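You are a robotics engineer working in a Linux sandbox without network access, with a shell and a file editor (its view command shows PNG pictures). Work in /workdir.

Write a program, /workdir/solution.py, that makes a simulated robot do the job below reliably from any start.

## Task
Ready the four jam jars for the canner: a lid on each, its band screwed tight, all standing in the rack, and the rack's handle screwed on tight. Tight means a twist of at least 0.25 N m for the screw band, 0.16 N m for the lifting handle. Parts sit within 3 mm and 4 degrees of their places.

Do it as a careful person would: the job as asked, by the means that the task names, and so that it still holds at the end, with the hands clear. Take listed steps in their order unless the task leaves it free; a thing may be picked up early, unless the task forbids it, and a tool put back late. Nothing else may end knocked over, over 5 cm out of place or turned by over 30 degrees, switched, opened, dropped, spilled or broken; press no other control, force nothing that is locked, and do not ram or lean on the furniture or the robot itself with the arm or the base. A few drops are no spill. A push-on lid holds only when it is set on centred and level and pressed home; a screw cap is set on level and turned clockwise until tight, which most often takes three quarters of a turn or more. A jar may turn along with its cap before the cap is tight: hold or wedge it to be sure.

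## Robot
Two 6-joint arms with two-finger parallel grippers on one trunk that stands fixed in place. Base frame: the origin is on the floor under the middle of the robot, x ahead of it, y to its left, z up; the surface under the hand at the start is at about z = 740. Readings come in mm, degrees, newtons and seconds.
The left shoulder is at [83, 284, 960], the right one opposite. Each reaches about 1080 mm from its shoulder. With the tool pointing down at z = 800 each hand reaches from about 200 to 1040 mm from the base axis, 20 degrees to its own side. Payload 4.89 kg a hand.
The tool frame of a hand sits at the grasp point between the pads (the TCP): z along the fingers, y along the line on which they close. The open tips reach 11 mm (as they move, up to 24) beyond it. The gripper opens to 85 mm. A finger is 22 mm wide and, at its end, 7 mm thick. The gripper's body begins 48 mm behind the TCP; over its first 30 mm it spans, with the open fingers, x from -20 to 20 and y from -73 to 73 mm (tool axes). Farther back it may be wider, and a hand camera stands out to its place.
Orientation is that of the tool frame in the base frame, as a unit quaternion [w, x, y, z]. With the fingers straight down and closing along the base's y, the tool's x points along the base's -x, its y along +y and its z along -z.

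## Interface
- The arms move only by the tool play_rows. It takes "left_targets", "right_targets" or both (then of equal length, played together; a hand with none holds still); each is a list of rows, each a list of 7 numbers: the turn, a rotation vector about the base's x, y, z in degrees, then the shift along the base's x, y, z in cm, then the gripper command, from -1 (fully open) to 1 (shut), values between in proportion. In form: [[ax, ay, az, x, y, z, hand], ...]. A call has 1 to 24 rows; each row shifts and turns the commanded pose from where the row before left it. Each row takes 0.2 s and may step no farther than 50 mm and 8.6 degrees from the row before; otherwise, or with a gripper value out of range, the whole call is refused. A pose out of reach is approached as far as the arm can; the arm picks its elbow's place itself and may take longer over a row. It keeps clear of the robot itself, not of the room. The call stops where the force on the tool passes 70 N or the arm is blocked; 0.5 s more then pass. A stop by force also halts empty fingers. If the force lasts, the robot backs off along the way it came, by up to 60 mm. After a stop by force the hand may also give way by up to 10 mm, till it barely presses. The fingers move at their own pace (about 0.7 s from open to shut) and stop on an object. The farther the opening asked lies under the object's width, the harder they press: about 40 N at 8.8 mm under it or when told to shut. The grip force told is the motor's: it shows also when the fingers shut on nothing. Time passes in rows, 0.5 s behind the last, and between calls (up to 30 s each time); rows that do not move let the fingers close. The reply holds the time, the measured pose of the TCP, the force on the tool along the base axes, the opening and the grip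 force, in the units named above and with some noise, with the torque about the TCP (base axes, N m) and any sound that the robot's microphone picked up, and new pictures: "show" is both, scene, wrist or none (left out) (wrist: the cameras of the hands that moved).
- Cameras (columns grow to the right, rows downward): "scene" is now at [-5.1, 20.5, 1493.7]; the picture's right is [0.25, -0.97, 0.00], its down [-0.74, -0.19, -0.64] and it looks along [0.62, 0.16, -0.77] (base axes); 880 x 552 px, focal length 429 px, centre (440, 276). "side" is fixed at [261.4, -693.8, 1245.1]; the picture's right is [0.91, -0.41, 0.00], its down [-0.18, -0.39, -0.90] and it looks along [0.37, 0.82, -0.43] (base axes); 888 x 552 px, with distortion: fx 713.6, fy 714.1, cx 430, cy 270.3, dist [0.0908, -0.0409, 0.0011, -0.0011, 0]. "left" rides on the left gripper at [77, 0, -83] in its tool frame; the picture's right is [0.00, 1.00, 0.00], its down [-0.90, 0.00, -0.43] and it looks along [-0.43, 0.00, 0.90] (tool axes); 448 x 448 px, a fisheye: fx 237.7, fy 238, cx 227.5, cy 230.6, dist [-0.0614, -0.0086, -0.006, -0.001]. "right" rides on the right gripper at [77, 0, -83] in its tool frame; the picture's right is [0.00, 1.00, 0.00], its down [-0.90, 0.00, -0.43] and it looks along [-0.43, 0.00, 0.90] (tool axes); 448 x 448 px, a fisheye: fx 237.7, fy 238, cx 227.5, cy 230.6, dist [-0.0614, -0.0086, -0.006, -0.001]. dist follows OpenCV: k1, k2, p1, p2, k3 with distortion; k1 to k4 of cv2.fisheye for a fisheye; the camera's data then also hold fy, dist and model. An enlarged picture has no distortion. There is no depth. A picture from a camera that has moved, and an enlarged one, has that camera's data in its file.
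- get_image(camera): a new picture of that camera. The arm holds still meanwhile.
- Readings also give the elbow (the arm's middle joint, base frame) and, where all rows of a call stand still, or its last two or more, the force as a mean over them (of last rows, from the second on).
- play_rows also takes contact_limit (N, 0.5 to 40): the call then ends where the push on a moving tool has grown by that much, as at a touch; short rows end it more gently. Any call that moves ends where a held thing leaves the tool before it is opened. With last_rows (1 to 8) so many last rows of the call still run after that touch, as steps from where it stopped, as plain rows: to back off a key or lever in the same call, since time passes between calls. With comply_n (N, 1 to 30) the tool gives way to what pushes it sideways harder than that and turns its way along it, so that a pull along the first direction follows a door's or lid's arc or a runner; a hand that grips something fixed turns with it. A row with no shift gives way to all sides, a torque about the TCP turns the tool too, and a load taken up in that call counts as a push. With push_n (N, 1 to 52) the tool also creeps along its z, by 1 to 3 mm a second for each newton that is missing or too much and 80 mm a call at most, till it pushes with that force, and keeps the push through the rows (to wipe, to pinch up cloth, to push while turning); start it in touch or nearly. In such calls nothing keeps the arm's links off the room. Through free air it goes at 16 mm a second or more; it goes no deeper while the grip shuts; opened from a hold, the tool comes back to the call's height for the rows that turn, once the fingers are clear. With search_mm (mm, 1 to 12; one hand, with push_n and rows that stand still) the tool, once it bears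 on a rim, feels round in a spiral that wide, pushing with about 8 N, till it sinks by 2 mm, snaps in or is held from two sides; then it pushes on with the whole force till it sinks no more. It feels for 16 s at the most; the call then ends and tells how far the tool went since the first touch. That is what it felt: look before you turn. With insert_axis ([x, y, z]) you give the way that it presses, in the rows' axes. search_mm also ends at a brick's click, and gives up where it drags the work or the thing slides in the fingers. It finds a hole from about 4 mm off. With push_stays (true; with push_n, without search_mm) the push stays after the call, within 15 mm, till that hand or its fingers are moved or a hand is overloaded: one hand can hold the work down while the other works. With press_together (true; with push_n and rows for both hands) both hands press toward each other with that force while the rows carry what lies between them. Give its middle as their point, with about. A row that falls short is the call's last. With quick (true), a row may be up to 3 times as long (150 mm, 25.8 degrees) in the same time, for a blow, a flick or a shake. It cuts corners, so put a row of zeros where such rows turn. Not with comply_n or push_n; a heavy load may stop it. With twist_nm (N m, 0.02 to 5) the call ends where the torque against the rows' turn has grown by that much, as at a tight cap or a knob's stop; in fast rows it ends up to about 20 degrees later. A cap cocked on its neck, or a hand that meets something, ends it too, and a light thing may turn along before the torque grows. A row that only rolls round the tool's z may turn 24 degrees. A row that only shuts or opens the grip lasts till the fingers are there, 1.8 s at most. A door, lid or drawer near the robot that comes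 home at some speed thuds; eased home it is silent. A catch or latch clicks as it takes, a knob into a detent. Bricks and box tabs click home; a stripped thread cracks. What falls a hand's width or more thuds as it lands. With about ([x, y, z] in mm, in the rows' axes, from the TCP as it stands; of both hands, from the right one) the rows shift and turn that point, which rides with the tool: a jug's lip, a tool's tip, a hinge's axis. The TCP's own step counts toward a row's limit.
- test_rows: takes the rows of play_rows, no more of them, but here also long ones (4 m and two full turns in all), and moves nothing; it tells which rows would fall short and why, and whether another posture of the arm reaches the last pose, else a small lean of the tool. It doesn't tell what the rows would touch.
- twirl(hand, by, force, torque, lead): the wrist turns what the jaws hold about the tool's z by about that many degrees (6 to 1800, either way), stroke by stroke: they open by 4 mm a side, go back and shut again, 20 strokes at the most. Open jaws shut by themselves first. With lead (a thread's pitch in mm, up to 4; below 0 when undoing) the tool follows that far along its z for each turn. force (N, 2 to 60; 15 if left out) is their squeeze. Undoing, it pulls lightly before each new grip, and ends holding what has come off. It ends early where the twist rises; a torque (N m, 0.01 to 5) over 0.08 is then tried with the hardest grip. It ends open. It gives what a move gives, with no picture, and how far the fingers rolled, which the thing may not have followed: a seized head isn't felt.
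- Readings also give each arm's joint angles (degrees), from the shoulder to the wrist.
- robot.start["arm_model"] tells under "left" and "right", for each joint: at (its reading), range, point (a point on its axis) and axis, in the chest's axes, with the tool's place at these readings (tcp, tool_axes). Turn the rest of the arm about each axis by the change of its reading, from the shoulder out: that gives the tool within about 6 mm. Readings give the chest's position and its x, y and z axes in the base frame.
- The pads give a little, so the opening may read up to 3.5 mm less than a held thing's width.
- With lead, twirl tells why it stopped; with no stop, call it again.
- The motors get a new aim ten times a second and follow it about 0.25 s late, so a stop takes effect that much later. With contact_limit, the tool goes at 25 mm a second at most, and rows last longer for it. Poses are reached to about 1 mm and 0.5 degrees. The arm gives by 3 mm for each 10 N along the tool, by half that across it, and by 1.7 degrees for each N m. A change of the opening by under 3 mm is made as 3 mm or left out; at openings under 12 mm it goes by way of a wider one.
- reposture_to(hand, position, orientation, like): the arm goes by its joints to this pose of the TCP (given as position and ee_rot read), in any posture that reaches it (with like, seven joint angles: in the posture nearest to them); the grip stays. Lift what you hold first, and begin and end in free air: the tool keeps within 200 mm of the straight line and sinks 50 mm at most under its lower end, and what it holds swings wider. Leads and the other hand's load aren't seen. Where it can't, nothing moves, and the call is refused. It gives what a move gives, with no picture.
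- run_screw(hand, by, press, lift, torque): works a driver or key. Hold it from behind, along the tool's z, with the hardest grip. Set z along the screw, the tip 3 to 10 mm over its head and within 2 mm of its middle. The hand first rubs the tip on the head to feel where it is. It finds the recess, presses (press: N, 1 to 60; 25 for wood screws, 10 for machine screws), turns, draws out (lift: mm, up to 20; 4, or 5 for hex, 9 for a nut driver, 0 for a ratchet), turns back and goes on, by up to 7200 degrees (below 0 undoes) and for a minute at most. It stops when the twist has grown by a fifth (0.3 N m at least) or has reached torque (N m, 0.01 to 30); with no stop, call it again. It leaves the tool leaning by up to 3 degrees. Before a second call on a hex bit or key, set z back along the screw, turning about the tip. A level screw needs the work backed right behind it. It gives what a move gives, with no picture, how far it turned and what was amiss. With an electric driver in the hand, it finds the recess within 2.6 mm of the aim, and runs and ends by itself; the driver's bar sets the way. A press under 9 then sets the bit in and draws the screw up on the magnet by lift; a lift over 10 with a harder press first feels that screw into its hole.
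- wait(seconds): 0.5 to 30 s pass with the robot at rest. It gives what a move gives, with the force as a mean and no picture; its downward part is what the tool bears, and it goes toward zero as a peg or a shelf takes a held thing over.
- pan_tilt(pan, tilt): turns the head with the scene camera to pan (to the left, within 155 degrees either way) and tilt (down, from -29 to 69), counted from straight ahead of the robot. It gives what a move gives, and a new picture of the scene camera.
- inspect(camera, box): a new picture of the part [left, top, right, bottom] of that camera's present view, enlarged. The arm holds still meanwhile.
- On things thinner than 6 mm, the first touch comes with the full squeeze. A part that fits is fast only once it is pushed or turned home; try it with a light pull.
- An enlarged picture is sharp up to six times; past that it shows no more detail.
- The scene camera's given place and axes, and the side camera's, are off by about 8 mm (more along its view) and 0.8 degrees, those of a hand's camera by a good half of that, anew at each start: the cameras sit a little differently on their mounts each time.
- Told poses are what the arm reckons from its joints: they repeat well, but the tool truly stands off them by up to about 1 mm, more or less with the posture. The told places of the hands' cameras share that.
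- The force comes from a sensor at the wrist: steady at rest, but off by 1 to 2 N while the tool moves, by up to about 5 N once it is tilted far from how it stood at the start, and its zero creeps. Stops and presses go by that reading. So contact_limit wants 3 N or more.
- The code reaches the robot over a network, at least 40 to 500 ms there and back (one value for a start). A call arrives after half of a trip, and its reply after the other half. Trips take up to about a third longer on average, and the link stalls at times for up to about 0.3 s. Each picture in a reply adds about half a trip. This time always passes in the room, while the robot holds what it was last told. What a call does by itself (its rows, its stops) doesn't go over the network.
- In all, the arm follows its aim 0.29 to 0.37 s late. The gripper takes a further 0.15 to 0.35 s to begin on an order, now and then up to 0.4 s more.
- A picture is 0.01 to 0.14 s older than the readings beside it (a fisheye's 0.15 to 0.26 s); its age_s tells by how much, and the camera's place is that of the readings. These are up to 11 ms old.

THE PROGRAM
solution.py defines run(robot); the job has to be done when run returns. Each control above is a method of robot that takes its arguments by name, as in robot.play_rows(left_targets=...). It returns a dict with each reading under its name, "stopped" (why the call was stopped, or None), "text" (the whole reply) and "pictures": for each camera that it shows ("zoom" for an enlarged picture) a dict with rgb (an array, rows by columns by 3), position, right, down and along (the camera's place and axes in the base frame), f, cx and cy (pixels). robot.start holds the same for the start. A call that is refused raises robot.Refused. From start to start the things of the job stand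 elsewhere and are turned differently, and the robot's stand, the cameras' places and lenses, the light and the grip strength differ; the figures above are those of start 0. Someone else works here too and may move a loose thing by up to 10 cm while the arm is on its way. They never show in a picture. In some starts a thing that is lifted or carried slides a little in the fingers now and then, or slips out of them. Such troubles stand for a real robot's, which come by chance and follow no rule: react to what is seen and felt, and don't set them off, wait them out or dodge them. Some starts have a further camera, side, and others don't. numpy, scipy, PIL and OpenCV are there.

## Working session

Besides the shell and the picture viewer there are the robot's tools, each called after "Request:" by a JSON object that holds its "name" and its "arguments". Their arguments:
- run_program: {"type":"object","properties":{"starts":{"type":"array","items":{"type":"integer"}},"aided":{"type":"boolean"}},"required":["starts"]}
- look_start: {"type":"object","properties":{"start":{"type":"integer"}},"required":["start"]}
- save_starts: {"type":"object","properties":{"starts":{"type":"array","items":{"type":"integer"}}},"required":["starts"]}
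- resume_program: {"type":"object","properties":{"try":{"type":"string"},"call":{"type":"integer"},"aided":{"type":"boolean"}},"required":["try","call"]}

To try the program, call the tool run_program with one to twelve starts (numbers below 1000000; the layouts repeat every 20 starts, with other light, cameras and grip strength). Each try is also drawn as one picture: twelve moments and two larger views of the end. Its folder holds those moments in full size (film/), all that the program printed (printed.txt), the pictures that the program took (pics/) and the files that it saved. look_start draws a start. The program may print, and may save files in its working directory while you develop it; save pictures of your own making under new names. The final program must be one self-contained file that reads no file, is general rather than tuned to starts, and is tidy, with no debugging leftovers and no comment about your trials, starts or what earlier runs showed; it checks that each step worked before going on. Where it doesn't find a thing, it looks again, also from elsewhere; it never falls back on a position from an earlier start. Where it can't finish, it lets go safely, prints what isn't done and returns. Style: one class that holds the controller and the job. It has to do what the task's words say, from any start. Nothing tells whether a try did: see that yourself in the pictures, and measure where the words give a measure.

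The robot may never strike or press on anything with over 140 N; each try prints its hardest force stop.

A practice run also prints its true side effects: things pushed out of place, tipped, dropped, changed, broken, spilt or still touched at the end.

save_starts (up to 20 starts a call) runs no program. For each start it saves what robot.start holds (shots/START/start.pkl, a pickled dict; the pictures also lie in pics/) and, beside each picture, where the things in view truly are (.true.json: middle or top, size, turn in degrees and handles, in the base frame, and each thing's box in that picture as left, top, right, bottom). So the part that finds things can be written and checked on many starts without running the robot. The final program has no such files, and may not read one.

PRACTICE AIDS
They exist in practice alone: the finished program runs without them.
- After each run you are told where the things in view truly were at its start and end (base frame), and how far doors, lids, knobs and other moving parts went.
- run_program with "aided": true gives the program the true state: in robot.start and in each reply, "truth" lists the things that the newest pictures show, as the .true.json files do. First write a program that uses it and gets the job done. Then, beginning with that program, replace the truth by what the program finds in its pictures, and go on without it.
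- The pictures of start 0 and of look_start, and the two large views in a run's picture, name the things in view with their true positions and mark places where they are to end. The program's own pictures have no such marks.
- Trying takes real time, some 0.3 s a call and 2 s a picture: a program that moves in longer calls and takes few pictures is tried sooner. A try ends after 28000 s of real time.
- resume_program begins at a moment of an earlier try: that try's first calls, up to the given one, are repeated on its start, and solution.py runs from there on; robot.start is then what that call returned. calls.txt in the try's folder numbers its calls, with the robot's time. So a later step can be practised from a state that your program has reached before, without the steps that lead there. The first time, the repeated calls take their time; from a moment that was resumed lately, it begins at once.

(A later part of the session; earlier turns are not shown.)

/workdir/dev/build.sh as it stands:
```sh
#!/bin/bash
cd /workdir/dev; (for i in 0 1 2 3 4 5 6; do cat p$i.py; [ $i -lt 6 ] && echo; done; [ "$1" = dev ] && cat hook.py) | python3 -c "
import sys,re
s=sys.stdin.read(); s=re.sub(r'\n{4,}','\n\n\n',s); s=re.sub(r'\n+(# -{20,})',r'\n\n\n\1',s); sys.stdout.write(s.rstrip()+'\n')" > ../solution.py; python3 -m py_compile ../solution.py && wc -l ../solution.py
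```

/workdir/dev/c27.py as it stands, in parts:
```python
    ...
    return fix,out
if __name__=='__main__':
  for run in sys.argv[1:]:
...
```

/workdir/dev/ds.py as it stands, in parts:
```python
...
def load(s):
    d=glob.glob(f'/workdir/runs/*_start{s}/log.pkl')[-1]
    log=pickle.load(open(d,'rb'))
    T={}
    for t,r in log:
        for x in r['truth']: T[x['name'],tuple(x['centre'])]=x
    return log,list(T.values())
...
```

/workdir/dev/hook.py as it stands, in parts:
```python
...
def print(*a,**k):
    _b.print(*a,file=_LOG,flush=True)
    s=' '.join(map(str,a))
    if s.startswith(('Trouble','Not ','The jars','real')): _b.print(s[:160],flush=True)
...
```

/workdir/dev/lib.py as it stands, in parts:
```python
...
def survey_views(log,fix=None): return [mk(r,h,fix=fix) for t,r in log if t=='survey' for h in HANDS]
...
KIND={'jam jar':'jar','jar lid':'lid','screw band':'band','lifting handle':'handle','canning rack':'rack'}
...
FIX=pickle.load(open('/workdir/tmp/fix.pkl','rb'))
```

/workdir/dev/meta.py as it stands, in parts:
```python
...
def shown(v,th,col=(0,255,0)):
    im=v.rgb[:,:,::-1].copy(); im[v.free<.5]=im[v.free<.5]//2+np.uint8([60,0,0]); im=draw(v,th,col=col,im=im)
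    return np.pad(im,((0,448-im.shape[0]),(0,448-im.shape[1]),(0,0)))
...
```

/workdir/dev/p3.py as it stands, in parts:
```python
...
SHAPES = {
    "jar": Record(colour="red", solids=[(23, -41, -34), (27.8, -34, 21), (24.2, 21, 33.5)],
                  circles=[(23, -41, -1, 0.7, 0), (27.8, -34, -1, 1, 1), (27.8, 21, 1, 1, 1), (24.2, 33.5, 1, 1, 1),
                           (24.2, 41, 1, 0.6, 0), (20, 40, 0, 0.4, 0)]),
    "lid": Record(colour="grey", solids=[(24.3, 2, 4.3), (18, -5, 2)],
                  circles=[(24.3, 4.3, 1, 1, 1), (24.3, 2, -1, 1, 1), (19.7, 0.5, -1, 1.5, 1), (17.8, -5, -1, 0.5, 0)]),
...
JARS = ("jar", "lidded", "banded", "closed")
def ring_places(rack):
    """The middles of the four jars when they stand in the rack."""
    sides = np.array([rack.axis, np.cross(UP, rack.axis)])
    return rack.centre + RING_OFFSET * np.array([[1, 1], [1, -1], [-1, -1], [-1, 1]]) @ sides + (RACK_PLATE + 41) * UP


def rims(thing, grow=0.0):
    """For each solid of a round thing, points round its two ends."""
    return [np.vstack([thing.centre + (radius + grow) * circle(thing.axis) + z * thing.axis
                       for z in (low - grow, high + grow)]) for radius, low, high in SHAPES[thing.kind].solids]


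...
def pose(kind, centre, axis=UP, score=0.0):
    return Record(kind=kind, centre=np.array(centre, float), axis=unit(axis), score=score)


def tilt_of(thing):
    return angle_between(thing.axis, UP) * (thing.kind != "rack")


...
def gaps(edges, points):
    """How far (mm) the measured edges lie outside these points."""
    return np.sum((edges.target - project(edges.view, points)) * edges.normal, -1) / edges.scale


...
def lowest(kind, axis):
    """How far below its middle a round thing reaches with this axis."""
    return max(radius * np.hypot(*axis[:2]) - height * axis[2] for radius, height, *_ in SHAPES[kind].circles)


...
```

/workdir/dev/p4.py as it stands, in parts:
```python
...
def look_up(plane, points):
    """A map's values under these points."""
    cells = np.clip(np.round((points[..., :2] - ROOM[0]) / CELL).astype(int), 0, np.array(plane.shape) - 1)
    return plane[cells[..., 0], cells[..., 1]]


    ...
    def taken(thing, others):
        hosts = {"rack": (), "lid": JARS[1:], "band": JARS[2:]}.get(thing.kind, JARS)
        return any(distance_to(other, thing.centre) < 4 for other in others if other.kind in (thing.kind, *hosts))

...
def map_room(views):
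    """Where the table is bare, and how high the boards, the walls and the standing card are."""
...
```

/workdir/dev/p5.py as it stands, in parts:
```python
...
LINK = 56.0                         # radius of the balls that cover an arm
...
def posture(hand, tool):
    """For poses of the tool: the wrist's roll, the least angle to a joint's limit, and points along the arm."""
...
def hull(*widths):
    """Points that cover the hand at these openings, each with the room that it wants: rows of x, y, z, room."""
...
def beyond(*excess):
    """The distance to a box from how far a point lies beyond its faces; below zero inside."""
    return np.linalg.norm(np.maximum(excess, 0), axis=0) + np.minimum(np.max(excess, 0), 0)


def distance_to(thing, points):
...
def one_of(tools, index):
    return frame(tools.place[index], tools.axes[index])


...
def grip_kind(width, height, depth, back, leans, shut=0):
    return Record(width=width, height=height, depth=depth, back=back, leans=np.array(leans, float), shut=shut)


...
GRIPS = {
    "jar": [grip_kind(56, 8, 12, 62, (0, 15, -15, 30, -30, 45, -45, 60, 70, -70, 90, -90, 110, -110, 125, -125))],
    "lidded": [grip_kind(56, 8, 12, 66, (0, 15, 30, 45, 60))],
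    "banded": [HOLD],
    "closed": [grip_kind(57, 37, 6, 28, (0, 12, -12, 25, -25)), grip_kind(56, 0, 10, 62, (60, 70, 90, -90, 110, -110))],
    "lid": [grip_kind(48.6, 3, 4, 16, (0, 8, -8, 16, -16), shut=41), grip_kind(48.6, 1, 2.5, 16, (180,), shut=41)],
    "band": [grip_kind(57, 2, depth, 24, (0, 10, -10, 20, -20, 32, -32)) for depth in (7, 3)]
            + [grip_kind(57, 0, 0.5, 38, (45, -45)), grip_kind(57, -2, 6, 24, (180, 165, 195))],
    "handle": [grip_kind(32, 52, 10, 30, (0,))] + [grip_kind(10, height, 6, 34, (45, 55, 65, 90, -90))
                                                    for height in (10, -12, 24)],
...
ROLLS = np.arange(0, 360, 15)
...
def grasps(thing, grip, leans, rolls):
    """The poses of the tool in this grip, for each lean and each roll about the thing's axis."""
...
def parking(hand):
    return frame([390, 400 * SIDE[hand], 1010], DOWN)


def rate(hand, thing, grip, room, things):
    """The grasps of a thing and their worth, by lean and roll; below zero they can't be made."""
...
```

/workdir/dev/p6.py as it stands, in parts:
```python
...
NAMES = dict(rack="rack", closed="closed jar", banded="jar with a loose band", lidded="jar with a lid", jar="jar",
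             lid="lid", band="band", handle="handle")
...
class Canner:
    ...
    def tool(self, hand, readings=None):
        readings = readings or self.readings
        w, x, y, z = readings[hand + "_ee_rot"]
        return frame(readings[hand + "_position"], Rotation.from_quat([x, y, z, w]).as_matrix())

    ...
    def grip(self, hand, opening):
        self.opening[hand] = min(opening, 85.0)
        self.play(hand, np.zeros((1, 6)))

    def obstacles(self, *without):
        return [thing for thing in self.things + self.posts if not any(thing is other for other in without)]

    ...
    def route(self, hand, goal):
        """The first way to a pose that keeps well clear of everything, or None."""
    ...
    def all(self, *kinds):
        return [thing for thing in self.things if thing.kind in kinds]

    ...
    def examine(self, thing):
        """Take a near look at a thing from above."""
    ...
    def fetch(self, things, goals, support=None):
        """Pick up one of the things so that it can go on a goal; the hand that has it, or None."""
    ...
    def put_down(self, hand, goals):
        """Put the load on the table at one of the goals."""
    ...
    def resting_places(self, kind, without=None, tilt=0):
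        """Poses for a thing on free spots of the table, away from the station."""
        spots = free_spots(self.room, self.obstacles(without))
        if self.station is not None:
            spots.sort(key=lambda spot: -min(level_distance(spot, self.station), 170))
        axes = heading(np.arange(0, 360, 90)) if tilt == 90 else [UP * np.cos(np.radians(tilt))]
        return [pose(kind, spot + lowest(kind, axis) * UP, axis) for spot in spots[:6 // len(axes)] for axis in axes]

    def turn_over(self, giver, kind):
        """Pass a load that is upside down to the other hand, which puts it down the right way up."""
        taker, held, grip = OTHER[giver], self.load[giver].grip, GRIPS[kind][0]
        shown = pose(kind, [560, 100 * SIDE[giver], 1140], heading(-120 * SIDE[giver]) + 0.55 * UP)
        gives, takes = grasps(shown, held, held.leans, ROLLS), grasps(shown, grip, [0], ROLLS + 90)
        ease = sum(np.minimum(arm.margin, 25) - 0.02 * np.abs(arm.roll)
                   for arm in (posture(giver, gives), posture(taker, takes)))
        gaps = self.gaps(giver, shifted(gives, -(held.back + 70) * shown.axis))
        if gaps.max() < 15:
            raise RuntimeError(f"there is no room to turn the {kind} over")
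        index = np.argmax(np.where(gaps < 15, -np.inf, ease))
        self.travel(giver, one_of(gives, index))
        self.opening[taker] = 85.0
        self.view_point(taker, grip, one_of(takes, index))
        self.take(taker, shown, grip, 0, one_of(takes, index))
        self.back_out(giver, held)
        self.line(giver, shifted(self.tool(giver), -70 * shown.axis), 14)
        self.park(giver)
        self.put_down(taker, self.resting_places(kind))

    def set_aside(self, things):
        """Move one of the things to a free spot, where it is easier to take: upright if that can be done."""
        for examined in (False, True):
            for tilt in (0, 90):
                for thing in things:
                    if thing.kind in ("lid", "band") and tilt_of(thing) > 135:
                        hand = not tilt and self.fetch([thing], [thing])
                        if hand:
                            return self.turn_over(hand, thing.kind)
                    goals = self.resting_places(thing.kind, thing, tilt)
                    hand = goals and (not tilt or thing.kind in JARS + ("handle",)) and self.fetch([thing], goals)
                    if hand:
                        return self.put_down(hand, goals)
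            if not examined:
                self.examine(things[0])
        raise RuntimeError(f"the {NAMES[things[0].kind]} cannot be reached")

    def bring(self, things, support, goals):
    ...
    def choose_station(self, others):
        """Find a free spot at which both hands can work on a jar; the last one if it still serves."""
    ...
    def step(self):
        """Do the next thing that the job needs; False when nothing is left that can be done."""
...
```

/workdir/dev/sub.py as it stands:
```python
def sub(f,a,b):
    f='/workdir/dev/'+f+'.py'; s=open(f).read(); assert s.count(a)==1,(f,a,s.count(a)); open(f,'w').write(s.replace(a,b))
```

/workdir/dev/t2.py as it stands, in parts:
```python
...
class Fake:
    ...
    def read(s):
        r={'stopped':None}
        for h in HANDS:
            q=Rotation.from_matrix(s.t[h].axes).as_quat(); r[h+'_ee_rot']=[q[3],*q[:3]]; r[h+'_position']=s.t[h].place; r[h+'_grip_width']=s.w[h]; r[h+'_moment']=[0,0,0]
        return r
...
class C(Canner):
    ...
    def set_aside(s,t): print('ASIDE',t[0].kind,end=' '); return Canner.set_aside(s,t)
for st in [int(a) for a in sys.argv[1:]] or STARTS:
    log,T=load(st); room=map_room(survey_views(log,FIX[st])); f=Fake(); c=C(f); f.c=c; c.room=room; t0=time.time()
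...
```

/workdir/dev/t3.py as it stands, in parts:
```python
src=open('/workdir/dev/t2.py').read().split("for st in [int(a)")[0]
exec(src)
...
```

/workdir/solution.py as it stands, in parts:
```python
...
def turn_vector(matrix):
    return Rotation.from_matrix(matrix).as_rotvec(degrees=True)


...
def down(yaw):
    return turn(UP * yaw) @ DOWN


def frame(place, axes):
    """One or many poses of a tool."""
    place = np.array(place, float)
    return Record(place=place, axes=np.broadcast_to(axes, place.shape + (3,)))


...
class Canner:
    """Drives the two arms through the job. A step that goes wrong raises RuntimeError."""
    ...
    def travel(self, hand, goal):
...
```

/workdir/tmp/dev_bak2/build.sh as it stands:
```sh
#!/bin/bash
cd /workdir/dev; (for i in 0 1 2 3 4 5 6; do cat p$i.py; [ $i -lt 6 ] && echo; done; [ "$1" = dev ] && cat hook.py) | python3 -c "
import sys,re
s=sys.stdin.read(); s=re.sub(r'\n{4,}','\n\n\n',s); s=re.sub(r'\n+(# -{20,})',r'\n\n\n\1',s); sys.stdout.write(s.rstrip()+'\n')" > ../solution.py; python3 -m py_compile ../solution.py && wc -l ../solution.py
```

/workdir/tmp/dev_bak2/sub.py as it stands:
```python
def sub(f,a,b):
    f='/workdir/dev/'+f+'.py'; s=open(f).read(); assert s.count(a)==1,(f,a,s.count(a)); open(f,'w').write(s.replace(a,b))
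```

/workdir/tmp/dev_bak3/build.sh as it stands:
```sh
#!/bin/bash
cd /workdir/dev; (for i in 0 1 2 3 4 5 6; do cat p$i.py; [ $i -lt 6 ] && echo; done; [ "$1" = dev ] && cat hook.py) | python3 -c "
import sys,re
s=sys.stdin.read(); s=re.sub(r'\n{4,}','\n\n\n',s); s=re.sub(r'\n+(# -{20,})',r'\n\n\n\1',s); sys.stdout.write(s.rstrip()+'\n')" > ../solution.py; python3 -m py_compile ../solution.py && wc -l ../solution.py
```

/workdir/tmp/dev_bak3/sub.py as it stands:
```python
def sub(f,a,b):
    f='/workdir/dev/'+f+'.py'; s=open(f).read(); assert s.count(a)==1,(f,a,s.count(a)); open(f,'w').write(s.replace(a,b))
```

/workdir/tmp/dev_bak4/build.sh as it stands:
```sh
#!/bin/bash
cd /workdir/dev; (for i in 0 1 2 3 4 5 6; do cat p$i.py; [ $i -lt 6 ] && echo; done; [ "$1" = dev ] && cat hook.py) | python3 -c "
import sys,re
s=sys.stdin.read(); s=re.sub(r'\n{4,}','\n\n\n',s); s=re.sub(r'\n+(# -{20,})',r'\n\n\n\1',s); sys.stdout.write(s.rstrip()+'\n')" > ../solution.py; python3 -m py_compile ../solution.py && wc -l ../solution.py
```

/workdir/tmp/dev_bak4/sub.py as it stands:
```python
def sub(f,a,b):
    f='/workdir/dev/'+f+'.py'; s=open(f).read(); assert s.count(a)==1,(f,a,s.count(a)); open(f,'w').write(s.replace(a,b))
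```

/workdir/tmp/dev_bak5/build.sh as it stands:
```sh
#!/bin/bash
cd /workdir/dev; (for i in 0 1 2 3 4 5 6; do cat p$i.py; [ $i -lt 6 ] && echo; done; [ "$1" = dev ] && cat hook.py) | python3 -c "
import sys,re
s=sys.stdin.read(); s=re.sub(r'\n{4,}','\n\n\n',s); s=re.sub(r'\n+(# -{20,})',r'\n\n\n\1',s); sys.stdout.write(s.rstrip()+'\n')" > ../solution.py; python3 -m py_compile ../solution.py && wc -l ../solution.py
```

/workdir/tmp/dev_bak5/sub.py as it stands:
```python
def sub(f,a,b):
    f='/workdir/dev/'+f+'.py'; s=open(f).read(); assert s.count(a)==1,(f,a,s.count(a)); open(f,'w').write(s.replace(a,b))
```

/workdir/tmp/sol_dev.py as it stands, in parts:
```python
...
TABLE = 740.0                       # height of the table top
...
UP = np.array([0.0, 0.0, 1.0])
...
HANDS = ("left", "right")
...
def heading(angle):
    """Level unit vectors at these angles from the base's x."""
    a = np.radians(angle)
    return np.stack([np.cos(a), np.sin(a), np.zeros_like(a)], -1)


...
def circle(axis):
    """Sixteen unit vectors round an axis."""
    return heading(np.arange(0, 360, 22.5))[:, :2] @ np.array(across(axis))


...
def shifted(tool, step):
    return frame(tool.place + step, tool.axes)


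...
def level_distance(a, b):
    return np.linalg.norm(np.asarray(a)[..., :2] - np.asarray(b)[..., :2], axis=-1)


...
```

```bash
cd /workdir
cat > dev/t5.py <<'E'
# recovery planning on random resting poses: python3 dev/t5.py kind first count
import sys; ARG=sys.argv[1:]; sys.argv=sys.argv[:1]
src=open('/workdir/dev/t2.py').read(); exec(src[:src.index('for st in [int')])
import io,contextlib,copy
CF='/workdir/tmp/layouts.pkl'
if not os.path.exists(CF):
    L={}
    for st in STARTS:
        log,T=load(st); room=map_room(survey_views(log,FIX[st])); th=[]
        for x in sorted(RES[st],key=lambda x:-x.score):
            if not any(o.kind==x.kind and level_distance(o.centre,x.centre)<30 for o in th):
                t=min((t for t in T if KIND.get(t['name'])==x.kind),key=lambda t:level_distance(x.centre,t['centre']))
                if x.kind!='rack':
                    x.centre=np.array(t['centre'])
                    if t['tilt']<2: x.axis=UP
                th.append(x)
        for t in T:
            if t['name']=='jar lid' and not any(o.kind=='lid' and level_distance(o.centre,t['centre'])<30 for o in th): th.append(pose('lid',t['centre']))
        L[st]=(room,th)
    pickle.dump(L,open(CF,'wb'))
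L=pickle.load(open(CF,'rb')); kind=ARG[0]
def surface(t): return np.vstack([t.centre+r*circle(t.axis)+z*t.axis for r,lo,hi in SHAPES[t.kind].solids for z in np.linspace(lo,hi,2+int((hi-lo)/8))])
def case(seed):
    R=np.random.default_rng(seed); st=list(L)[seed%len(L)]; room,th=copy.deepcopy(L[st]); f=Fake(); c=C(f); f.c=c; c.room=room
    f.t={h:parking(h) for h in HANDS}; c.readings.update(f.read())
    c.things=th; c.posts=[pose('post',l.centre) for l in c.all('lid')]; c.choose_station(c.obstacles())
    one=lambda k:c.all(k)[R.integers(len(c.all(k)))]
    rack,handle,jar,lid,band=map(one,('rack','handle','jar','lid','band'))
    places=R.permutation(ring_places(rack)); n=4 if kind=='handle' else 3
    c.things=[rack]+[pose('closed',p) for p in places[:n]]; c.wanted=dict(rack=1,closed=n,banded=0,lidded=0,jar=0,lid=0,band=0,handle=1)
    at=c.station+41*UP
    add={'lid':[pose('jar',at),band,handle],'band':[pose('lidded',at),handle],'jar':[lid,band,handle],'closed':[handle],'handle':[]}[kind]
    c.things+=add
    for t in add: c.wanted[t.kind]+=t.kind!='handle'
    c.wanted[kind]+=kind!='handle'
    a,b={'lid':(lid.centre,at),'band':(band.centre,at),'jar':(jar.centre,at),'closed':(at,places[3]),'handle':(handle.centre,rack.centre)}[kind]
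    u=R.random(); flat=kind in('lid','band')
    mode=('up' if u<.25 else 'over' if u<.55 else 'lean') if flat else ('up' if u<.2 and kind!='handle' else 'lie' if u<.8 else 'lean')
    near=R.random()<.6 or mode=='lean'
    for _ in range(20000):
        tilt={'up':0,'over':180,'lie':88 if kind=='handle' else 90}.get(mode)
        if tilt is None: tilt=R.uniform(10,50) if flat and R.random()<.85 else R.uniform(10,80); tilt=180-tilt if R.random()<(.5 if flat else .2) else tilt
        if _==0 or mode!='lean' or _%2000==0: T=tilt
        axis=np.sin(np.radians(T))*heading(R.uniform(0,360))+np.cos(np.radians(T))*UP
        p=a+(b-a)*(R.random() if R.random()<.35 else 0)+R.normal(0,45,3)
        if not look_up(room.table,p) or look_up(ndimage.minimum_filter(room.floor,1),p)<TABLE: continue
        p[2]=look_up(room.floor,p)+lowest(kind,axis); t=pose(kind,p,axis); P=surface(t)
        if (look_up(room.floor,P)>P[:,2]+1).any() or p[0]>880: continue
        d,o=min(((distance_to(o,P).min(),o) for o in c.obstacles()),key=lambda x:x[0])
        if d<0 or any(distance_to(t,o.centre-11*UP)<8 for o in c.posts) or level_distance(p,rack.centre)<70: continue
        if mode=='lean':
            q=P[np.argmin(distance_to(o,P))]
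            if d>2 or ((q-p)*[1,1,0])@(axis*np.sign(axis[2])*(-1 if flat else 1))<5: continue
        if near and d>15: continue
        break
    else: return None
    c.things.append(t); return c,t,st,mode,T,o.kind,d
if __name__=='__main__':
  ok=n=0
  for seed in (range(int(ARG[1]),int(ARG[1])+int(ARG[2])) if len(ARG)==3 else map(int,ARG[2:])):
    r=case(seed)
    if not r: continue
    c,t,st,mode,T,ok_,d=r; where=t.centre.copy(); out=io.StringIO(); err=''
    done={'lid':lambda:not c.wanted['lid'],'band':lambda:not c.wanted['band'],'jar':lambda:not c.wanted['jar'],'closed':lambda:all(map(c.racked,c.all('closed'))),'handle':lambda:c.handle_tight}[kind]
    t0=time.time()
    with contextlib.redirect_stdout(out):
        try:
            for _ in range(8):
                if done() or not c.step(): break
        except RuntimeError as e: err=str(e)
    n+=1; ok+=done()
    if not done() or os.environ.get('V'): print(seed,'st',st,kind,mode,'t%.0f'%T,where.round(),'next to',ok_,'%.0f'%d,'OK' if done() else 'FAIL',err,out.getvalue()[:150],'%.0fs'%(time.time()-t0),flush=True)
  print(kind,ok,'of',n)
E
timeout 500 python3 dev/t5.py lid 0 2; (timeout 280 python3 dev/t5.py lid 0 60 > tmp/o1 2>&1 & timeout 280 python3 dev/t5.py band 0 50 > tmp/o2 2>&1; wait); cat tmp/o1 tmp/o2
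```

```text
1 st 102 lid lean t137 [329. -47. 760.] next to jar 0 FAIL the lid cannot be reached ASIDE lid  2s
lid 1 of 2
1 st 102 lid lean t137 [329. -47. 760.] next to jar 0 FAIL the lid cannot be reached ASIDE lid  2s
4 st 107 lid lean t17 [ 679. -149.  759.] next to post 2 FAIL the handle cannot be reached ASIDE handle  2s
16 st 107 lid over t180 [ 723. -157.  753.] next to post 6 FAIL the handle cannot be reached ASIDE handle  3s
20 st 112 lid over t180 [267.  36. 744.] next to jar 6 FAIL the lid cannot be reached ASIDE lid  2s
22 st 118 lid lean t70 [392. -46. 762.] next to jar 1 FAIL the lid cannot be reached ASIDE lid  2s
23 st 123 lid up t0 [ 817. -139.  754.] next to handle 4 FAIL the lid cannot be reached ASIDE lid  2s
27 st 106 lid lean t162 [754. -10. 761.] next to post 1 FAIL the left hand has no free way ASIDE lid [l w48 tilt17]  0s
28 st 107 lid up t0 [ 701. -143.  754.] next to post 11 FAIL the handle cannot be reached ASIDE handle  3s
33 st 117 lid lean t148 [345.  33. 756.] next to jar 1 FAIL the left hand has no free way ASIDE lid [l w48 tilt31]  1s
40 st 107 lid up t0 [ 733. -222.  754.] next to post 15 FAIL the handle cannot be reached ASIDE handle  3s
41 st 109 lid lean t146 [257.   1. 757.] next to jar 1 FAIL the lid cannot be reached ASIDE lid  2s
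44 st 112 lid lean t159 [299. -54. 753.] next to jar 1 FAIL the lid cannot be reached ASIDE lid  2s
48 st 101 lid lean t51 [261. -15. 758.] next to jar 2 FAIL the lid cannot be reached ASIDE lid  2s
52 st 107 lid up t0 [ 626. -166.  754.] next to post 10 FAIL the handle cannot be reached ASIDE handle  3s
56 st 112 lid lean t146 [264. -30. 757.] next to jar 1 FAIL the lid cannot be reached ASIDE lid  2s
lid 45 of 60
4 st 107 band lean t17 [447. -59. 756.] next to lidded 1 FAIL the handle cannot be reached ASIDE handle  3s
16 st 107 band over t180 [ 699. -323.  758.] next to post 104 FAIL the handle cannot be reached ASIDE handle  2s
20 st 112 band over t180 [267.  39. 749.] next to lidded 2 FAIL the band cannot be reached ASIDE band  2s
28 st 107 band up t0 [656. 244. 748.] next to rack 3 FAIL the handle cannot be reached ASIDE handle [l w57 tilt0] ASIDE handle  11s
40 st 107 band up t0 [830. 532. 758.] next to rack 299 FAIL the handle cannot be reached ASIDE handle  2s
42 st 110 band lean t63 [340.  69. 769.] next to rack 0 FAIL the band cannot be reached ASIDE band  2s
band 44 of 50
```

```bash
cd /workdir; python3 - <<'E'
import sys; sys.path.insert(0,'dev')
from sub import sub
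sub('p5',"""    "lid": [grip_kind(48.6, 3, 4, 16, (0, 8, -8, 16, -16), shut=41), grip_kind(48.6, 1, 2.5, 16, (180,), shut=41)],
""","""    "lid": [grip_kind(48.6, 3, 4, 16, (0, 8, -8, 16, -16), shut=41),
            grip_kind(48.6, 3, 4, 20, (25, -25, 35, -35, 45, -45), shut=41),
            grip_kind(48.6, 1, 2.5, 16, (180, 168, 192, 155, 205, 142, 218), shut=41)],
""")
sub('p5',"grip_kind(57, -2, 6, 24, (180, 165, 195))],","grip_kind(57, -2, 6, 24, (180, 165, 195, 148, 212))],")
sub('p6',"""        gaps = self.gaps(giver, shifted(gives, -(held.back + 70) * shown.axis))
        if gaps.max() < 15:
            raise RuntimeError(f"there is no room to turn the {kind} over")
        index = np.argmax(np.where(gaps < 15, -np.inf, ease))
""","""        gaps = self.gaps(giver, shifted(gives, -(held.back + 70) * shown.axis))
        index = next((i for i in np.argsort(-ease) if gaps[i] > 15 and self.route(giver, one_of(gives, i))), None)
        if index is None:
            raise RuntimeError(f"there is no room to turn the {kind} over")
""")
sub('p6',"""    def set_aside(self, things):
        \"\"\"Move one of the things to a free spot, where it is easier to take: upright if that can be done.\"\"\"
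        for examined in (False, True):
            for tilt in (0, 90):
                for thing in things:
                    if thing.kind in ("lid", "band") and tilt_of(thing) > 135:
                        hand = not tilt and self.fetch([thing], [thing])
                        if hand:
                            return self.turn_over(hand, thing.kind)
                    goals = self.resting_places(thing.kind, thing, tilt)
                    hand = goals and (not tilt or thing.kind in JARS + ("handle",)) and self.fetch([thing], goals)
                    if hand:
                        return self.put_down(hand, goals)
            if not examined:
                self.examine(things[0])
        raise RuntimeError(f"the {NAMES[things[0].kind]} cannot be reached")
""","""    def move_away(self, things):
        \"\"\"Move one of the things to a free spot, upright if that can be done; False if none can be taken.\"\"\"
        for tilt in (0, 90):
            for thing in things:
                flat = thing.kind in ("lid", "band")
                if flat and tilt_of(thing) > 110:
                    hand = not tilt and self.fetch([thing], [thing])
                    if hand:
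                        self.turn_over(hand, thing.kind)
                        return True
                elif not (flat and tilt):
                    goals = self.resting_places(thing.kind, thing, tilt)
                    hand = goals and self.fetch([thing], goals)
                    if hand:
                        self.put_down(hand, goals)
                        return True
        return False

    def set_aside(self, things):
        \"\"\"Put one of the things where it is easier to take, or else clear away what stands next to it.\"\"\"
        if self.move_away(things):
            return
        self.examine(things[0])
        beside = [other for other in self.things if other.kind != "rack"
                  and level_distance(other.centre, things[0].centre) < 125]
        if not self.move_away(sorted(beside, key=lambda other: level_distance(other.centre, things[0].centre))):
            raise RuntimeError(f"the {NAMES[things[0].kind]} cannot be reached")
""")
s=open('dev/t5.py').read()
s=s.replace("    places=R.permutation","    if min(distance_to(rack,p).min() for p in rims(handle))<6: handle.centre=band.centre*[1,1,0]+[0,0,810]; handle.axis=UP; band=[b for b in c.all('band') if b is not band][0]\n    places=R.permutation")
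open('dev/t5.py','w').write(s)
E
(timeout 560 python3 dev/t5.py lid 0 120 > tmp/o1 2>&1 & timeout 560 python3 dev/t5.py band 0 100 > tmp/o2 2>&1; wait); cat tmp/o1 tmp/o2
```

```text
20 st 112 lid over t180 [267.  36. 744.] next to jar 6 FAIL the lid cannot be reached ASIDE lid [r w56 tilt0] [l w56 tilt14] ASIDE lid  9s
48 st 101 lid lean t51 [261. -15. 758.] next to jar 2 FAIL the lid cannot be reached ASIDE lid [r w56 tilt0] [r w56 tilt0] ASIDE lid  11s
61 st 102 lid lean t153 [661. -40. 764.] next to handle 0 FAIL there is no room to turn the lid over ASIDE lid [r w48 tilt27]  9s
68 st 112 lid lean t158 [ 485. -356.  762.] next to handle 1 FAIL there is no room to turn the lid over ASIDE lid [l w48 tilt34]  9s
101 st 109 lid lean t109 [330.  33. 764.] next to jar 2 FAIL the lid cannot be reached ASIDE lid [r w56 tilt0] [l w56 tilt0] ASIDE lid  10s
lid 115 of 120
42 st 110 band lean t63 [340.  69. 769.] next to rack 0 FAIL the band cannot be reached ASIDE band [l w57 tilt0] ASIDE band [l w57 tilt0] ASIDE band  13s
52 st 107 band up t0 [705. 525. 758.] next to handle 6 FAIL the left hand has no free way [l w57 tilt19]  2s
54 st 110 band lean t143 [ 265. -103.  764.] next to lidded 1 FAIL the band cannot be reached ASIDE band [r w56 tilt0] ASIDE band  4s
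73 st 102 band lean t136 [661. -52. 774.] next to handle 2 FAIL there is no room to turn the band over ASIDE band [r w57 tilt29]  11s
```

```bash
cd /workdir; cat > dev/c33.py <<'E'
import sys; a=sys.argv[1:]; sys.argv=['x',a[0]]; __name__='x'
exec(open('/workdir/dev/t5.py').read())
for seed in map(int,a[1:]):
    c,t,st,*r=case(seed); print('CASE',seed,st,t.centre,t.axis,r,'station',c.station)
    try:
        for _ in range(6): c.step()
    except RuntimeError as e: print(e)
    print([(x.kind,x.centre.round()) for x in c.things])
    for h in HANDS:
        print(h,c.tool(h).place,c.tool(h).axes.round(2).tolist(),posture(h,c.tool(h)).roll,c.load[h] and c.load[h].grip.leans)
        if any(x is t for x in c.things):
          for g in GRIPS[t.kind]:
            T=grasps(t,g,g.leans,ROLLS); print('  ',rate(h,t,g,c.room,c.obstacles(t))[1].max(1),rate(h,t,g,c.room,[])[1].max(1),posture(h,T).margin.max().round())
E
python3 dev/c33.py lid 20 48 61 68; python3 dev/c33.py band 42 52 54
```

```text
CASE 20 112 [267.09  36.22 744.3 ] [ 0.  0. -1.] ['over', 180, 'jar', np.float64(6.115731257172394)] station [308.  -2. 740.]
ASIDE lid [r w56 tilt0] [l w56 tilt14] ASIDE lid the lid cannot be reached
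[('rack', array([625.,  81., 740.])), ('closed', array([581.,  35., 789.])), ('closed', array([668., 127., 789.])), ('closed', array([578., 125., 789.])), ('band', array([559., -91., 758.])), ('handle', array([ 515., -366.,  810.])), ('lid', array([267.,  36., 744.])), ('jar', array([ 304., -110.,  781.]))]
left [252.84  62.62 894.3 ] [[-0.47, 0.88, -0.0], [0.88, 0.47, 0.0], [0.0, 0.0, -1.0]] -19.26751088775001 None
   [-100. -100. -100. -100. -100.] [-100. -100. -100. -100. -100.] 2.0
   [-100. -100. -100. -100. -100. -100.] [-100. -100. -100. -100. -100. -100.] 16.0
   [-100. -100. -100. -100. -100. -100. -100.] [-100. -100. -100. -100. -100. -100. -100.] 46.0
right [ 390. -400. 1010.] [[-1.0, -0.0, 0.0], [-0.0, 1.0, 0.0], [-0.0, 0.0, -1.0]] -20.442758282685585 None
   [-100. -100. -100. -100. -100.] [-100. -100. -100. -100. -100.] -2.0
   [-100. -100. -100. -100. -100. -100.] [-100. -100. -100. -100. -100. -100.] 12.0
   [-100. -100. -100. -100. -100. -100. -100.] [-100. -100. -100. -100. -100. -100. -100.] 59.0
CASE 48 101 [261.07 -14.77 757.71] [-0.76 -0.17  0.63] ['lean', 51.289009915753574, 'jar', np.float64(1.8998736170916715)] station [304.  -2. 740.]
ASIDE lid [r w56 tilt0] [r w56 tilt0] ASIDE lid the lid cannot be reached
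[('rack', array([549., 107., 740.])), ('closed', array([596., 149., 789.])), ('closed', array([592.,  59., 789.])), ('closed', array([502.,  64., 789.])), ('band', array([ 656., -170.,  758.])), ('handle', array([493., -40., 801.])), ('lid', array([261., -15., 758.])), ('jar', array([304., 130., 781.]))]
left [ 390.  400. 1010.] [[-1.0, 0.0, 0.0], [0.0, 1.0, 0.0], [0.0, 0.0, -1.0]] -20.44275828268552 None
   [-100. -100. -100. -100. -100.] [-100. -100. -100. -100. -100.] 32.0
   [-100. -100. -100. -100. -100. -100.] [-100. -100. -100. -100. -100. -100.] 50.0
   [-100. -100. -100. -100. -100. -100. -100.] [-100. -100. -100. -100. -100. -100. -100.] 40.0
right [247.73 -41.64 907.71] [[-0.44, -0.9, 0.0], [-0.9, 0.44, 0.0], [-0.0, 0.0, -1.0]] -18.49706568668386 None
   [-100. -100. -100. -100. -100.] [-100. -100. -100. -100. -100.] 16.0
   [-100. -100. -100. -100. -100. -100.] [-100. -100. -100. -100. -100. -100.] 35.0
   [-100. -100. -100. -100. -100. -100. -100.] [-100. -100. -100. -100. -100. -100. -100.] 41.0
CASE 61 102 [660.5  -39.54 763.97] [ 0.36 -0.28 -0.89] ['lean', 152.69595365674988, 'handle', np.float64(0.13943603219864364)] station [356.  -2. 740.]
ASIDE lid [r w48 tilt27] there is no room to turn the lid over
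[('rack', array([599., 113., 740.])), ('closed', array([654., 145., 789.])), ('closed', array([544.,  80., 789.])), ('closed', array([566., 167., 789.])), ('jar', array([356.,  -2., 781.])), ('band', array([ 785., -164.,  756.])), ('handle', array([668., -44., 810.]))]
left [ 390.  400. 1010.] [[-1.0, 0.0, 0.0], [0.0, 1.0, 0.0], [0.0, 0.0, -1.0]] -20.44275828268552 None
right [653.94 -34.5  819.99] [[0.7, -0.61, 0.36], [-0.54, -0.79, -0.28], [0.46, -0.0, -0.89]] -114.4374060472356 [180.]
CASE 68 112 [ 485.22 -356.29  762.25] [ 0.38  0.07 -0.92] ['lean', 157.54748627091962, 'handle', np.float64(0.8429711193466574)] station [308.  -2. 740.]
ASIDE lid [l w48 tilt34] there is no room to turn the lid over
[('rack', array([625.,  81., 740.])), ('closed', array([668., 127., 789.])), ('closed', array([581.,  35., 789.])), ('closed', array([578., 125., 789.])), ('jar', array([308.,  -2., 781.])), ('band', array([728., 368., 758.])), ('handle', array([ 515., -366.,  810.]))]
left [ 475.01 -358.19  817.03] [[-0.81, -0.18, 0.56], [-0.15, 0.98, 0.1], [-0.57, 0.0, -0.82]] 68.74105183733052 [168.]
right [ 390. -400. 1010.] [[-1.0, 0.0, 0.0], [0.0, 1.0, 0.0], [0.0, 0.0, -1.0]] -20.44275828268552 None
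CASE 42 110 [339.7   69.17 769.37] [ 0.6  -0.66  0.45] ['lean', 63.27977913932471, 'rack', np.float64(0.47946457072136894)] station [308. -66. 740.]
ASIDE band [l w57 tilt0] ASIDE band [l w57 tilt0] ASIDE band the band cannot be reached
[('rack', array([440., 123., 740.])), ('closed', array([438., 187., 789.])), ('lidded', array([308., -66., 781.])), ('handle', array([593., -60., 810.])), ('band', array([340.,  69., 769.])), ('closed', array([640., 202., 781.])), ('closed', array([720.,  98., 781.]))]
left [321.    92.63 919.37] [[-0.62, 0.78, 0.0], [0.78, 0.62, 0.0], [0.0, 0.0, -1.0]] -18.666223825365957 None
   [-100. -100. -100. -100. -100. -100. -100.] [45.2  37.13 45.79 41.45 46.27 42.21 46.67] 59.0
   [-100. -100. -100. -100. -100. -100. -100.] [45.2  40.65 45.79 41.45 46.27 42.21 46.67] 59.0
   [-100. -100.] [42.95 46.85] 53.0
   [-100. -100. -100. -100. -100.] [-100. -100. -100. -100. -100.] 19.0
right [ 390. -400. 1010.] [[-1.0, 0.0, 0.0], [0.0, 1.0, 0.0], [0.0, 0.0, -1.0]] -20.44275828268552 None
   [-100. -100. -100. -100. -100. -100. -100.] [45.2  45.79 45.79 46.27 46.27 46.67 46.67] 47.0
   [-100. -100. -100. -100. -100. -100. -100.] [45.2  45.79 45.79 46.27 46.27 46.67 46.67] 47.0
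   [-100. -100.] [46.85 46.85] 57.0
   [-100. -100. -100. -100. -100.] [-100. -100. -100. -100. -100.] 28.0
CASE 52 107 [704.7  524.89 757.5 ] [0. 0. 1.] ['up', 0, 'handle', np.float64(6.22588809629524)] station [456.  -2. 740.]
[l w57 tilt19] the left hand has no free way
[('rack', array([739., 124., 740.])), ('closed', array([691.,  82., 789.])), ('closed', array([781.,  77., 789.])), ('closed', array([786., 167., 789.])), ('lidded', array([456.,  -2., 781.])), ('handle', array([682., 486., 810.]))]
left [710.27 526.38 815.36] [[-0.91, -0.26, -0.33], [-0.24, 0.97, -0.09], [0.34, 0.0, -0.94]] -5.020886216393683 [20.]
right [ 390. -400. 1010.] [[-1.0, 0.0, 0.0], [0.0, 1.0, 0.0], [0.0, 0.0, -1.0]] -20.44275828268552 None
CASE 54 110 [ 265.04 -103.44  763.53] [ 0.59 -0.12 -0.8 ] ['lean', 143.29253473037258, 'lidded', np.float64(1.0920696034378992)] station [308. -66. 740.]
ASIDE band [r w56 tilt0] ASIDE band the band cannot be reached
[('rack', array([440., 123., 740.])), ('closed', array([503., 125., 789.])), ('closed', array([442.,  59., 789.])), ('closed', array([438., 187., 789.])), ('handle', array([593., -60., 810.])), ('band', array([ 265., -103.,  764.])), ('lidded', array([640., 202., 781.]))]
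left [ 390.  400. 1010.] [[-1.0, 0.0, 0.0], [0.0, 1.0, 0.0], [0.0, 0.0, -1.0]] -20.44275828268552 None
   [-100. -100. -100. -100. -100. -100. -100.] [-100. -100. -100. -100. -100. -100. -100.] 20.0
   [-100. -100. -100. -100. -100. -100. -100.] [-100. -100. -100. -100. -100. -100. -100.] 19.0
   [-100. -100.] [-100. -100.] 30.0
   [-100. -100. -100. -100. -100.] [-100. -100. -100. -100. -100.] 48.0
right [ 248.73 -128.61  913.53] [[-0.54, -0.84, 0.0], [-0.84, 0.54, 0.0], [-0.0, 0.0, -1.0]] -22.704725856827825 None
   [-100. -100. -100. -100. -100. -100. -100.] [-100. -100. -100. -100. -100. -100. -100.] 35.0
   [-100. -100. -100. -100. -100. -100. -100.] [-100. -100. -100. -100. -100. -100. -100.] 35.0
   [-100. -100.] [-100. -100.] 44.0
   [-100. -100. -100. -100. -100.] [-100. -100. -100. -100. -100.] 25.0
```

```bash
cd /workdir; cat > dev/c34.py <<'E'
import sys; sys.argv=['x','lid']; __name__='x'
exec(open('/workdir/dev/t5.py').read())
c,t,*r=case(20); print(np.argmax(c.room.table,0)[c.room.table.any(0)][::20]*4+100)
for x in (250,260,270,280,290):
  for y in (0,60,120):
    t.centre[:2]=x,y; g=GRIPS['lid'][2]; T=grasps(t,g,[180],ROLLS); A=posture('left',T); P=hull(g.width,g.width+14)
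    body=np.concatenate([T.place[:,None]+P[:,:3]@T.axes.transpose(0,2,1),A.points],1); wants=np.concatenate([P[:,3],np.full(A.points.shape[1],LINK)])
    tr=beyond(body[...,0]-150,np.abs(body[...,1])-300,body[...,2]-1000)-wants
    i=np.argmax(tr.min(1))
    print(x,y,'trunk %.0f'%tr.min(1).max(),'which',np.argmin(tr[i])-len(P),body[i,np.argmin(tr[i])],'margin',A.margin.max().round(),[rate(h,t,g,c.room,[])[1].max().round() for h in HANDS])
E
python3 dev/c34.py
```

```text
[728 652 356 212 196 196 196 196 196 200 200 196 196 196 196 196 200 196]
250 0 trunk -22 which 13 [ 184.08   75.2  1004.33] margin 20.0 [np.float64(-100.0), np.float64(-100.0)]
250 60 trunk -29 which 13 [ 176.81  128.14 1004.33] margin 11.0 [np.float64(-100.0), np.float64(-100.0)]
250 120 trunk -37 which 13 [ 168.57  178.05 1004.33] margin 3.0 [np.float64(-100.0), np.float64(-100.0)]
260 0 trunk -13 which 13 [ 192.82   74.07 1004.33] margin 20.0 [np.float64(-100.0), np.float64(-100.0)]
260 60 trunk -20 which 13 [ 185.64  126.86 1004.33] margin 12.0 [np.float64(-100.0), np.float64(-100.0)]
260 120 trunk -28 which 13 [ 177.58  176.63 1004.33] margin 4.0 [np.float64(-100.0), np.float64(-100.0)]
270 0 trunk -4 which 13 [ 201.61   72.96 1004.33] margin 21.0 [np.float64(-100.0), np.float64(-100.0)]
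270 60 trunk -11 which 13 [ 194.52  125.59 1004.33] margin 13.0 [np.float64(-100.0), np.float64(30.0)]
270 120 trunk -19 which 13 [ 186.65  175.26 1004.33] margin 5.0 [np.float64(-100.0), np.float64(31.0)]
280 0 trunk 5 which 13 [ 210.46   71.86 1004.33] margin 22.0 [np.float64(31.0), np.float64(31.0)]
280 60 trunk -2 which 13 [ 203.45  124.35 1004.33] margin 13.0 [np.float64(-100.0), np.float64(31.0)]
280 120 trunk -10 which 13 [ 195.79  173.93 1004.33] margin 5.0 [np.float64(-100.0), np.float64(31.0)]
290 0 trunk 13 which 13 [ 219.34   70.76 1004.33] margin 22.0 [np.float64(31.0), np.float64(31.0)]
290 60 trunk 7 which 13 [ 212.45  123.13 1004.33] margin 14.0 [np.float64(29.0), np.float64(31.0)]
290 120 trunk -1 which 13 [ 204.98  172.64 1004.33] margin 6.0 [np.float64(-100.0), np.float64(31.0)]
```

```bash
cd /workdir; ls start0/pics; python3 -c "
import cv2
a=cv2.imread('start0/pics/000_side.png'); b=cv2.imread('runs/026_start252/film.png'); print(b.shape); cv2.imwrite('tmp/a.png',b[-b.shape[0]//2:])"
```

```text
000_left.json
000_left.png
000_right.json
000_right.png
000_scene.json
000_scene.png
000_side.json
000_side.png
(1000, 1280, 3)
```

View /workdir/tmp/a.png

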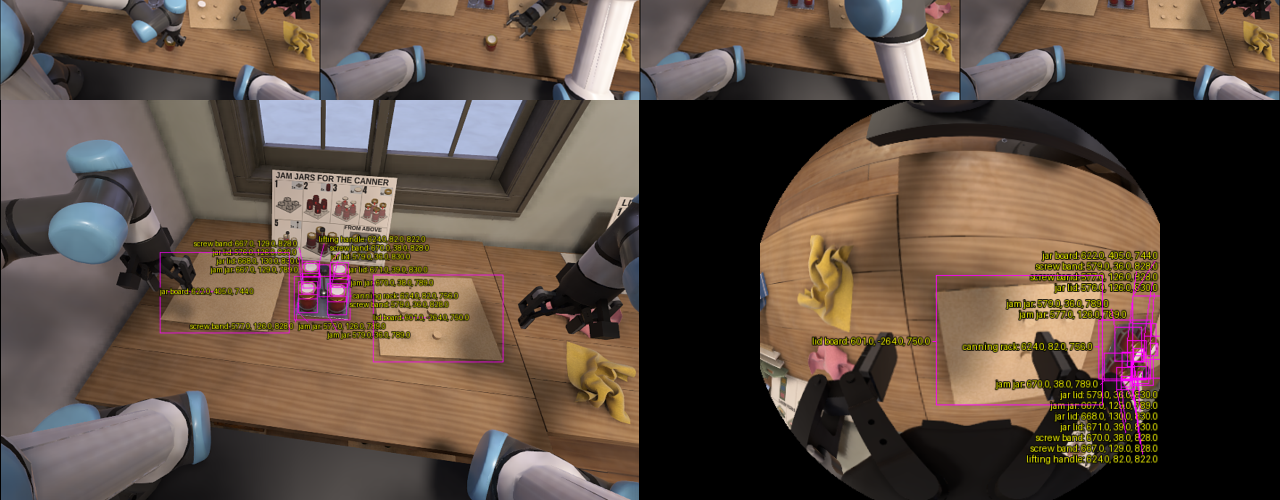

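```bash
cd /workdir; dev/build.sh; cp solution.py tmp/sol_final.py; cat tmp/sol_final.py - > solution.py <<'E'

def run(robot):
    c=Canner(robot); out=open('log.txt','w')
    c.travel('right',parking('right')); c.travel('left',parking('left'))
    h='left'
    for y in (-100,0,100,200,300):
        for x in (200,220,240,260):
            o=np.degrees(np.arctan2(y-420,x-60))
            g=frame([x,y,765],down(o)); s=c.tool(h)
            mid=frame([340,y,800],g.axes)
            rows=[[*turn_vector(b.axes@a.axes.T).tolist(),*((b.place-a.place)/10).tolist(),-1] for a,b in ((s,mid),(mid,g))]
            r=robot.test_rows(left_targets=rows); A=posture(h,g)
            print(x,y,'margin %.0f'%A.margin,'minx %.0f'%A.points[11:,0].min(),r['text'][:260].replace('\n',' | '),file=out,flush=True)
E
```

```text
1738 ../solution.py
```

Request:
{"name": "run_program", "arguments": {"starts": [0], "aided": true}}

```text
start 0: the program ran to its end; ended at 14 s after 22 calls; force stops 0; side effects: none; picture: runs/027_start0/film.png
truly, at the start (base frame, mm): canning rack middle [683.0, 73.0, 756.0], turned 179.0 degrees; jam jar middle [479.0, 579.0, 790.0], turned -28.0 degrees; jar lid middle [532.0, -135.0, 766.0], turned -90.0 degrees; jam jar middle [749.0, 424.0, 790.0], turned 97.0 degrees; jar lid middle [532.0, -225.0, 766.0], turned -90.0 degrees; jam jar middle [491.0, 266.0, 790.0], turned -162.0 degrees; jar lid middle [622.0, -135.0, 766.0], turned -90.0 degrees; jam jar middle [724.0, 549.0, 790.0], turned 29.0 degrees; jar lid middle [622.0, -225.0, 766.0], turned -90.0 degrees; screw band middle [554.0, 418.0, 758.0], turned 82.0 degrees; screw band middle [684.0, 221.0, 756.0], turned 45.0 degrees; screw band middle [455.0, -173.0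, 757.0], turned -5.0 degrees; screw band middle [706.0, -185.0, 758.0], turned 53.0 degrees; lifting handle middle [686.0, -305.0, 810.0], turned -122.0 degrees; jar board middle [617.0, 407.0, 744.0], turned -91.0 degrees; lid board middle [622.0, -225.0, 750.0], turned -90.0 degrees
truly, at the end (base frame, mm): canning rack middle [683.0, 73.0, 756.0], turned 179.0 degrees; jam jar middle [479.0, 579.0, 790.0], turned -28.0 degrees; jar lid middle [532.0, -135.0, 766.0], turned -90.0 degrees; jam jar middle [749.0, 424.0, 790.0], turned 97.0 degrees; jar lid middle [532.0, -225.0, 766.0], turned -90.0 degrees; jam jar middle [491.0, 266.0, 790.0], turned -162.0 degrees; jar lid middle [622.0, -135.0, 766.0], turned -90.0 degrees; jam jar middle [724.0, 549.0, 790.0], turned 29.0 degrees; jar lid middle [622.0, -225.0, 766.0], turned -90.0 degrees; screw band middle [554.0, 418.0, 758.0], turned 82.0 degrees; screw band middle [684.0, 221.0, 756.0], turned 45.0 degrees; screw band middle [455.0, -173.0, 757.0], turned -5.0 degrees; screw band middle [706.0, -185.0, 758.0], turned 53.0 degrees; lifting handle middle [686.0, -305.0, 810.0], turned -122.0 degrees; jar board middle [617.0, 407.0, 744.0], turned -91.0 degrees; yellow napkin middle [425.0, -686.0, 757.0], its own corners [[358.0, -604.0, 741.0], [319.0, -721.0, 741.0], [437.0, -771.0, 741.0], [548.0, -657.0, 744.0]], 36% lying open
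```

```bash
cd /workdir; cp tmp/sol_final.py solution.py; cut -c1-300 runs/027_start0/log.txt
```

```text
200 -100 margin 32 minx 151 left hand would fall short: row 2 (row 2: the arm would meet the robot's body; short by 24.0 mm and 0.0 degrees; no clear posture reaches the last pose from here)
220 -100 margin 33 minx 168 left hand would fall short: row 2 (row 2: the arm would meet the robot's body; short by 10.0 mm and 0.0 degrees; no clear posture reaches the last pose from here; it does with the tool turned by [-4.0, 14.0, 0.0] degrees about the base axes)
240 -100 margin 34 minx 185 every row is in reach
260 -100 margin 36 minx 203 every row is in reach
200 0 margin 17 minx 141 left hand would fall short: row 2 (row 2: the arm would meet the robot's body; short by 24.0 mm and 0.0 degrees; no clear posture reaches the last pose from here)
220 0 margin 18 minx 158 left hand would fall short: row 2 (row 2: the arm would meet the robot's body; short by 9.0 mm and 0.0 degrees; no clear posture reaches the last pose from here; it does with the tool turned by [-5.0, 14.0, 0.0] degrees about the base axes)
240 0 margin 19 minx 175 every row is in reach
260 0 margin 20 minx 193 every row is in reach
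200 100 margin 2 minx 128 left hand would fall short: row 2 (row 2: the arm would meet the robot's body; short by 23.0 mm and 0.0 degrees; no clear posture reaches the last pose from here)
220 100 margin 3 minx 145 left hand would fall short: row 2 (row 2: the arm would meet the robot's body; short by 8.0 mm and 0.0 degrees; no clear posture reaches the last pose from here; it does with the tool turned by [-7.0, 13.0, 0.0] degrees about the base axes)
240 100 margin 5 minx 163 every row is in reach
260 100 margin 6 minx 180 every row is in reach
200 200 margin -12 minx 111 left hand would fall short: row 2 (row 2: the arm would meet the robot's body; short by 23.0 mm and 0.0 degrees; no clear posture reaches the last pose from here)
220 200 margin -10 minx 129 left hand would fall short: row 2 (row 2: the arm would meet the robot's body; short by 4.0 mm and 0.0 degrees; no clear posture reaches the last pose from here; it does with the tool turned by [-9.0, 12.0, 0.0] degrees about the base axes)
240 200 margin -8 minx 148 every row is in reach
260 200 margin -6 minx 167 every row is in reach
200 300 margin -24 minx 87 left hand would fall short: row 2 (row 2: the arm would meet the robot's body; short by 104.0 mm and 0.0 degrees; no clear posture reaches the last pose from here)
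220 300 margin -22 minx 109 left hand would fall short: row 2 (row 2: the arm would meet the robot's body; short by 83.0 mm and 0.0 degrees; another posture of the arm reaches the last pose)
240 300 margin -19 minx 130 left hand would fall short: row 2 (row 2: the arm would meet the robot's body; short by 65.0 mm and 0.0 degrees; another posture of the arm reaches the last pose)
260 300 margin -16 minx 151 left hand would fall short: row 2 (row 2: the arm would meet the robot's body; short by 46.0 mm and 0.0 degrees; another posture of the arm reaches the last pose)
```

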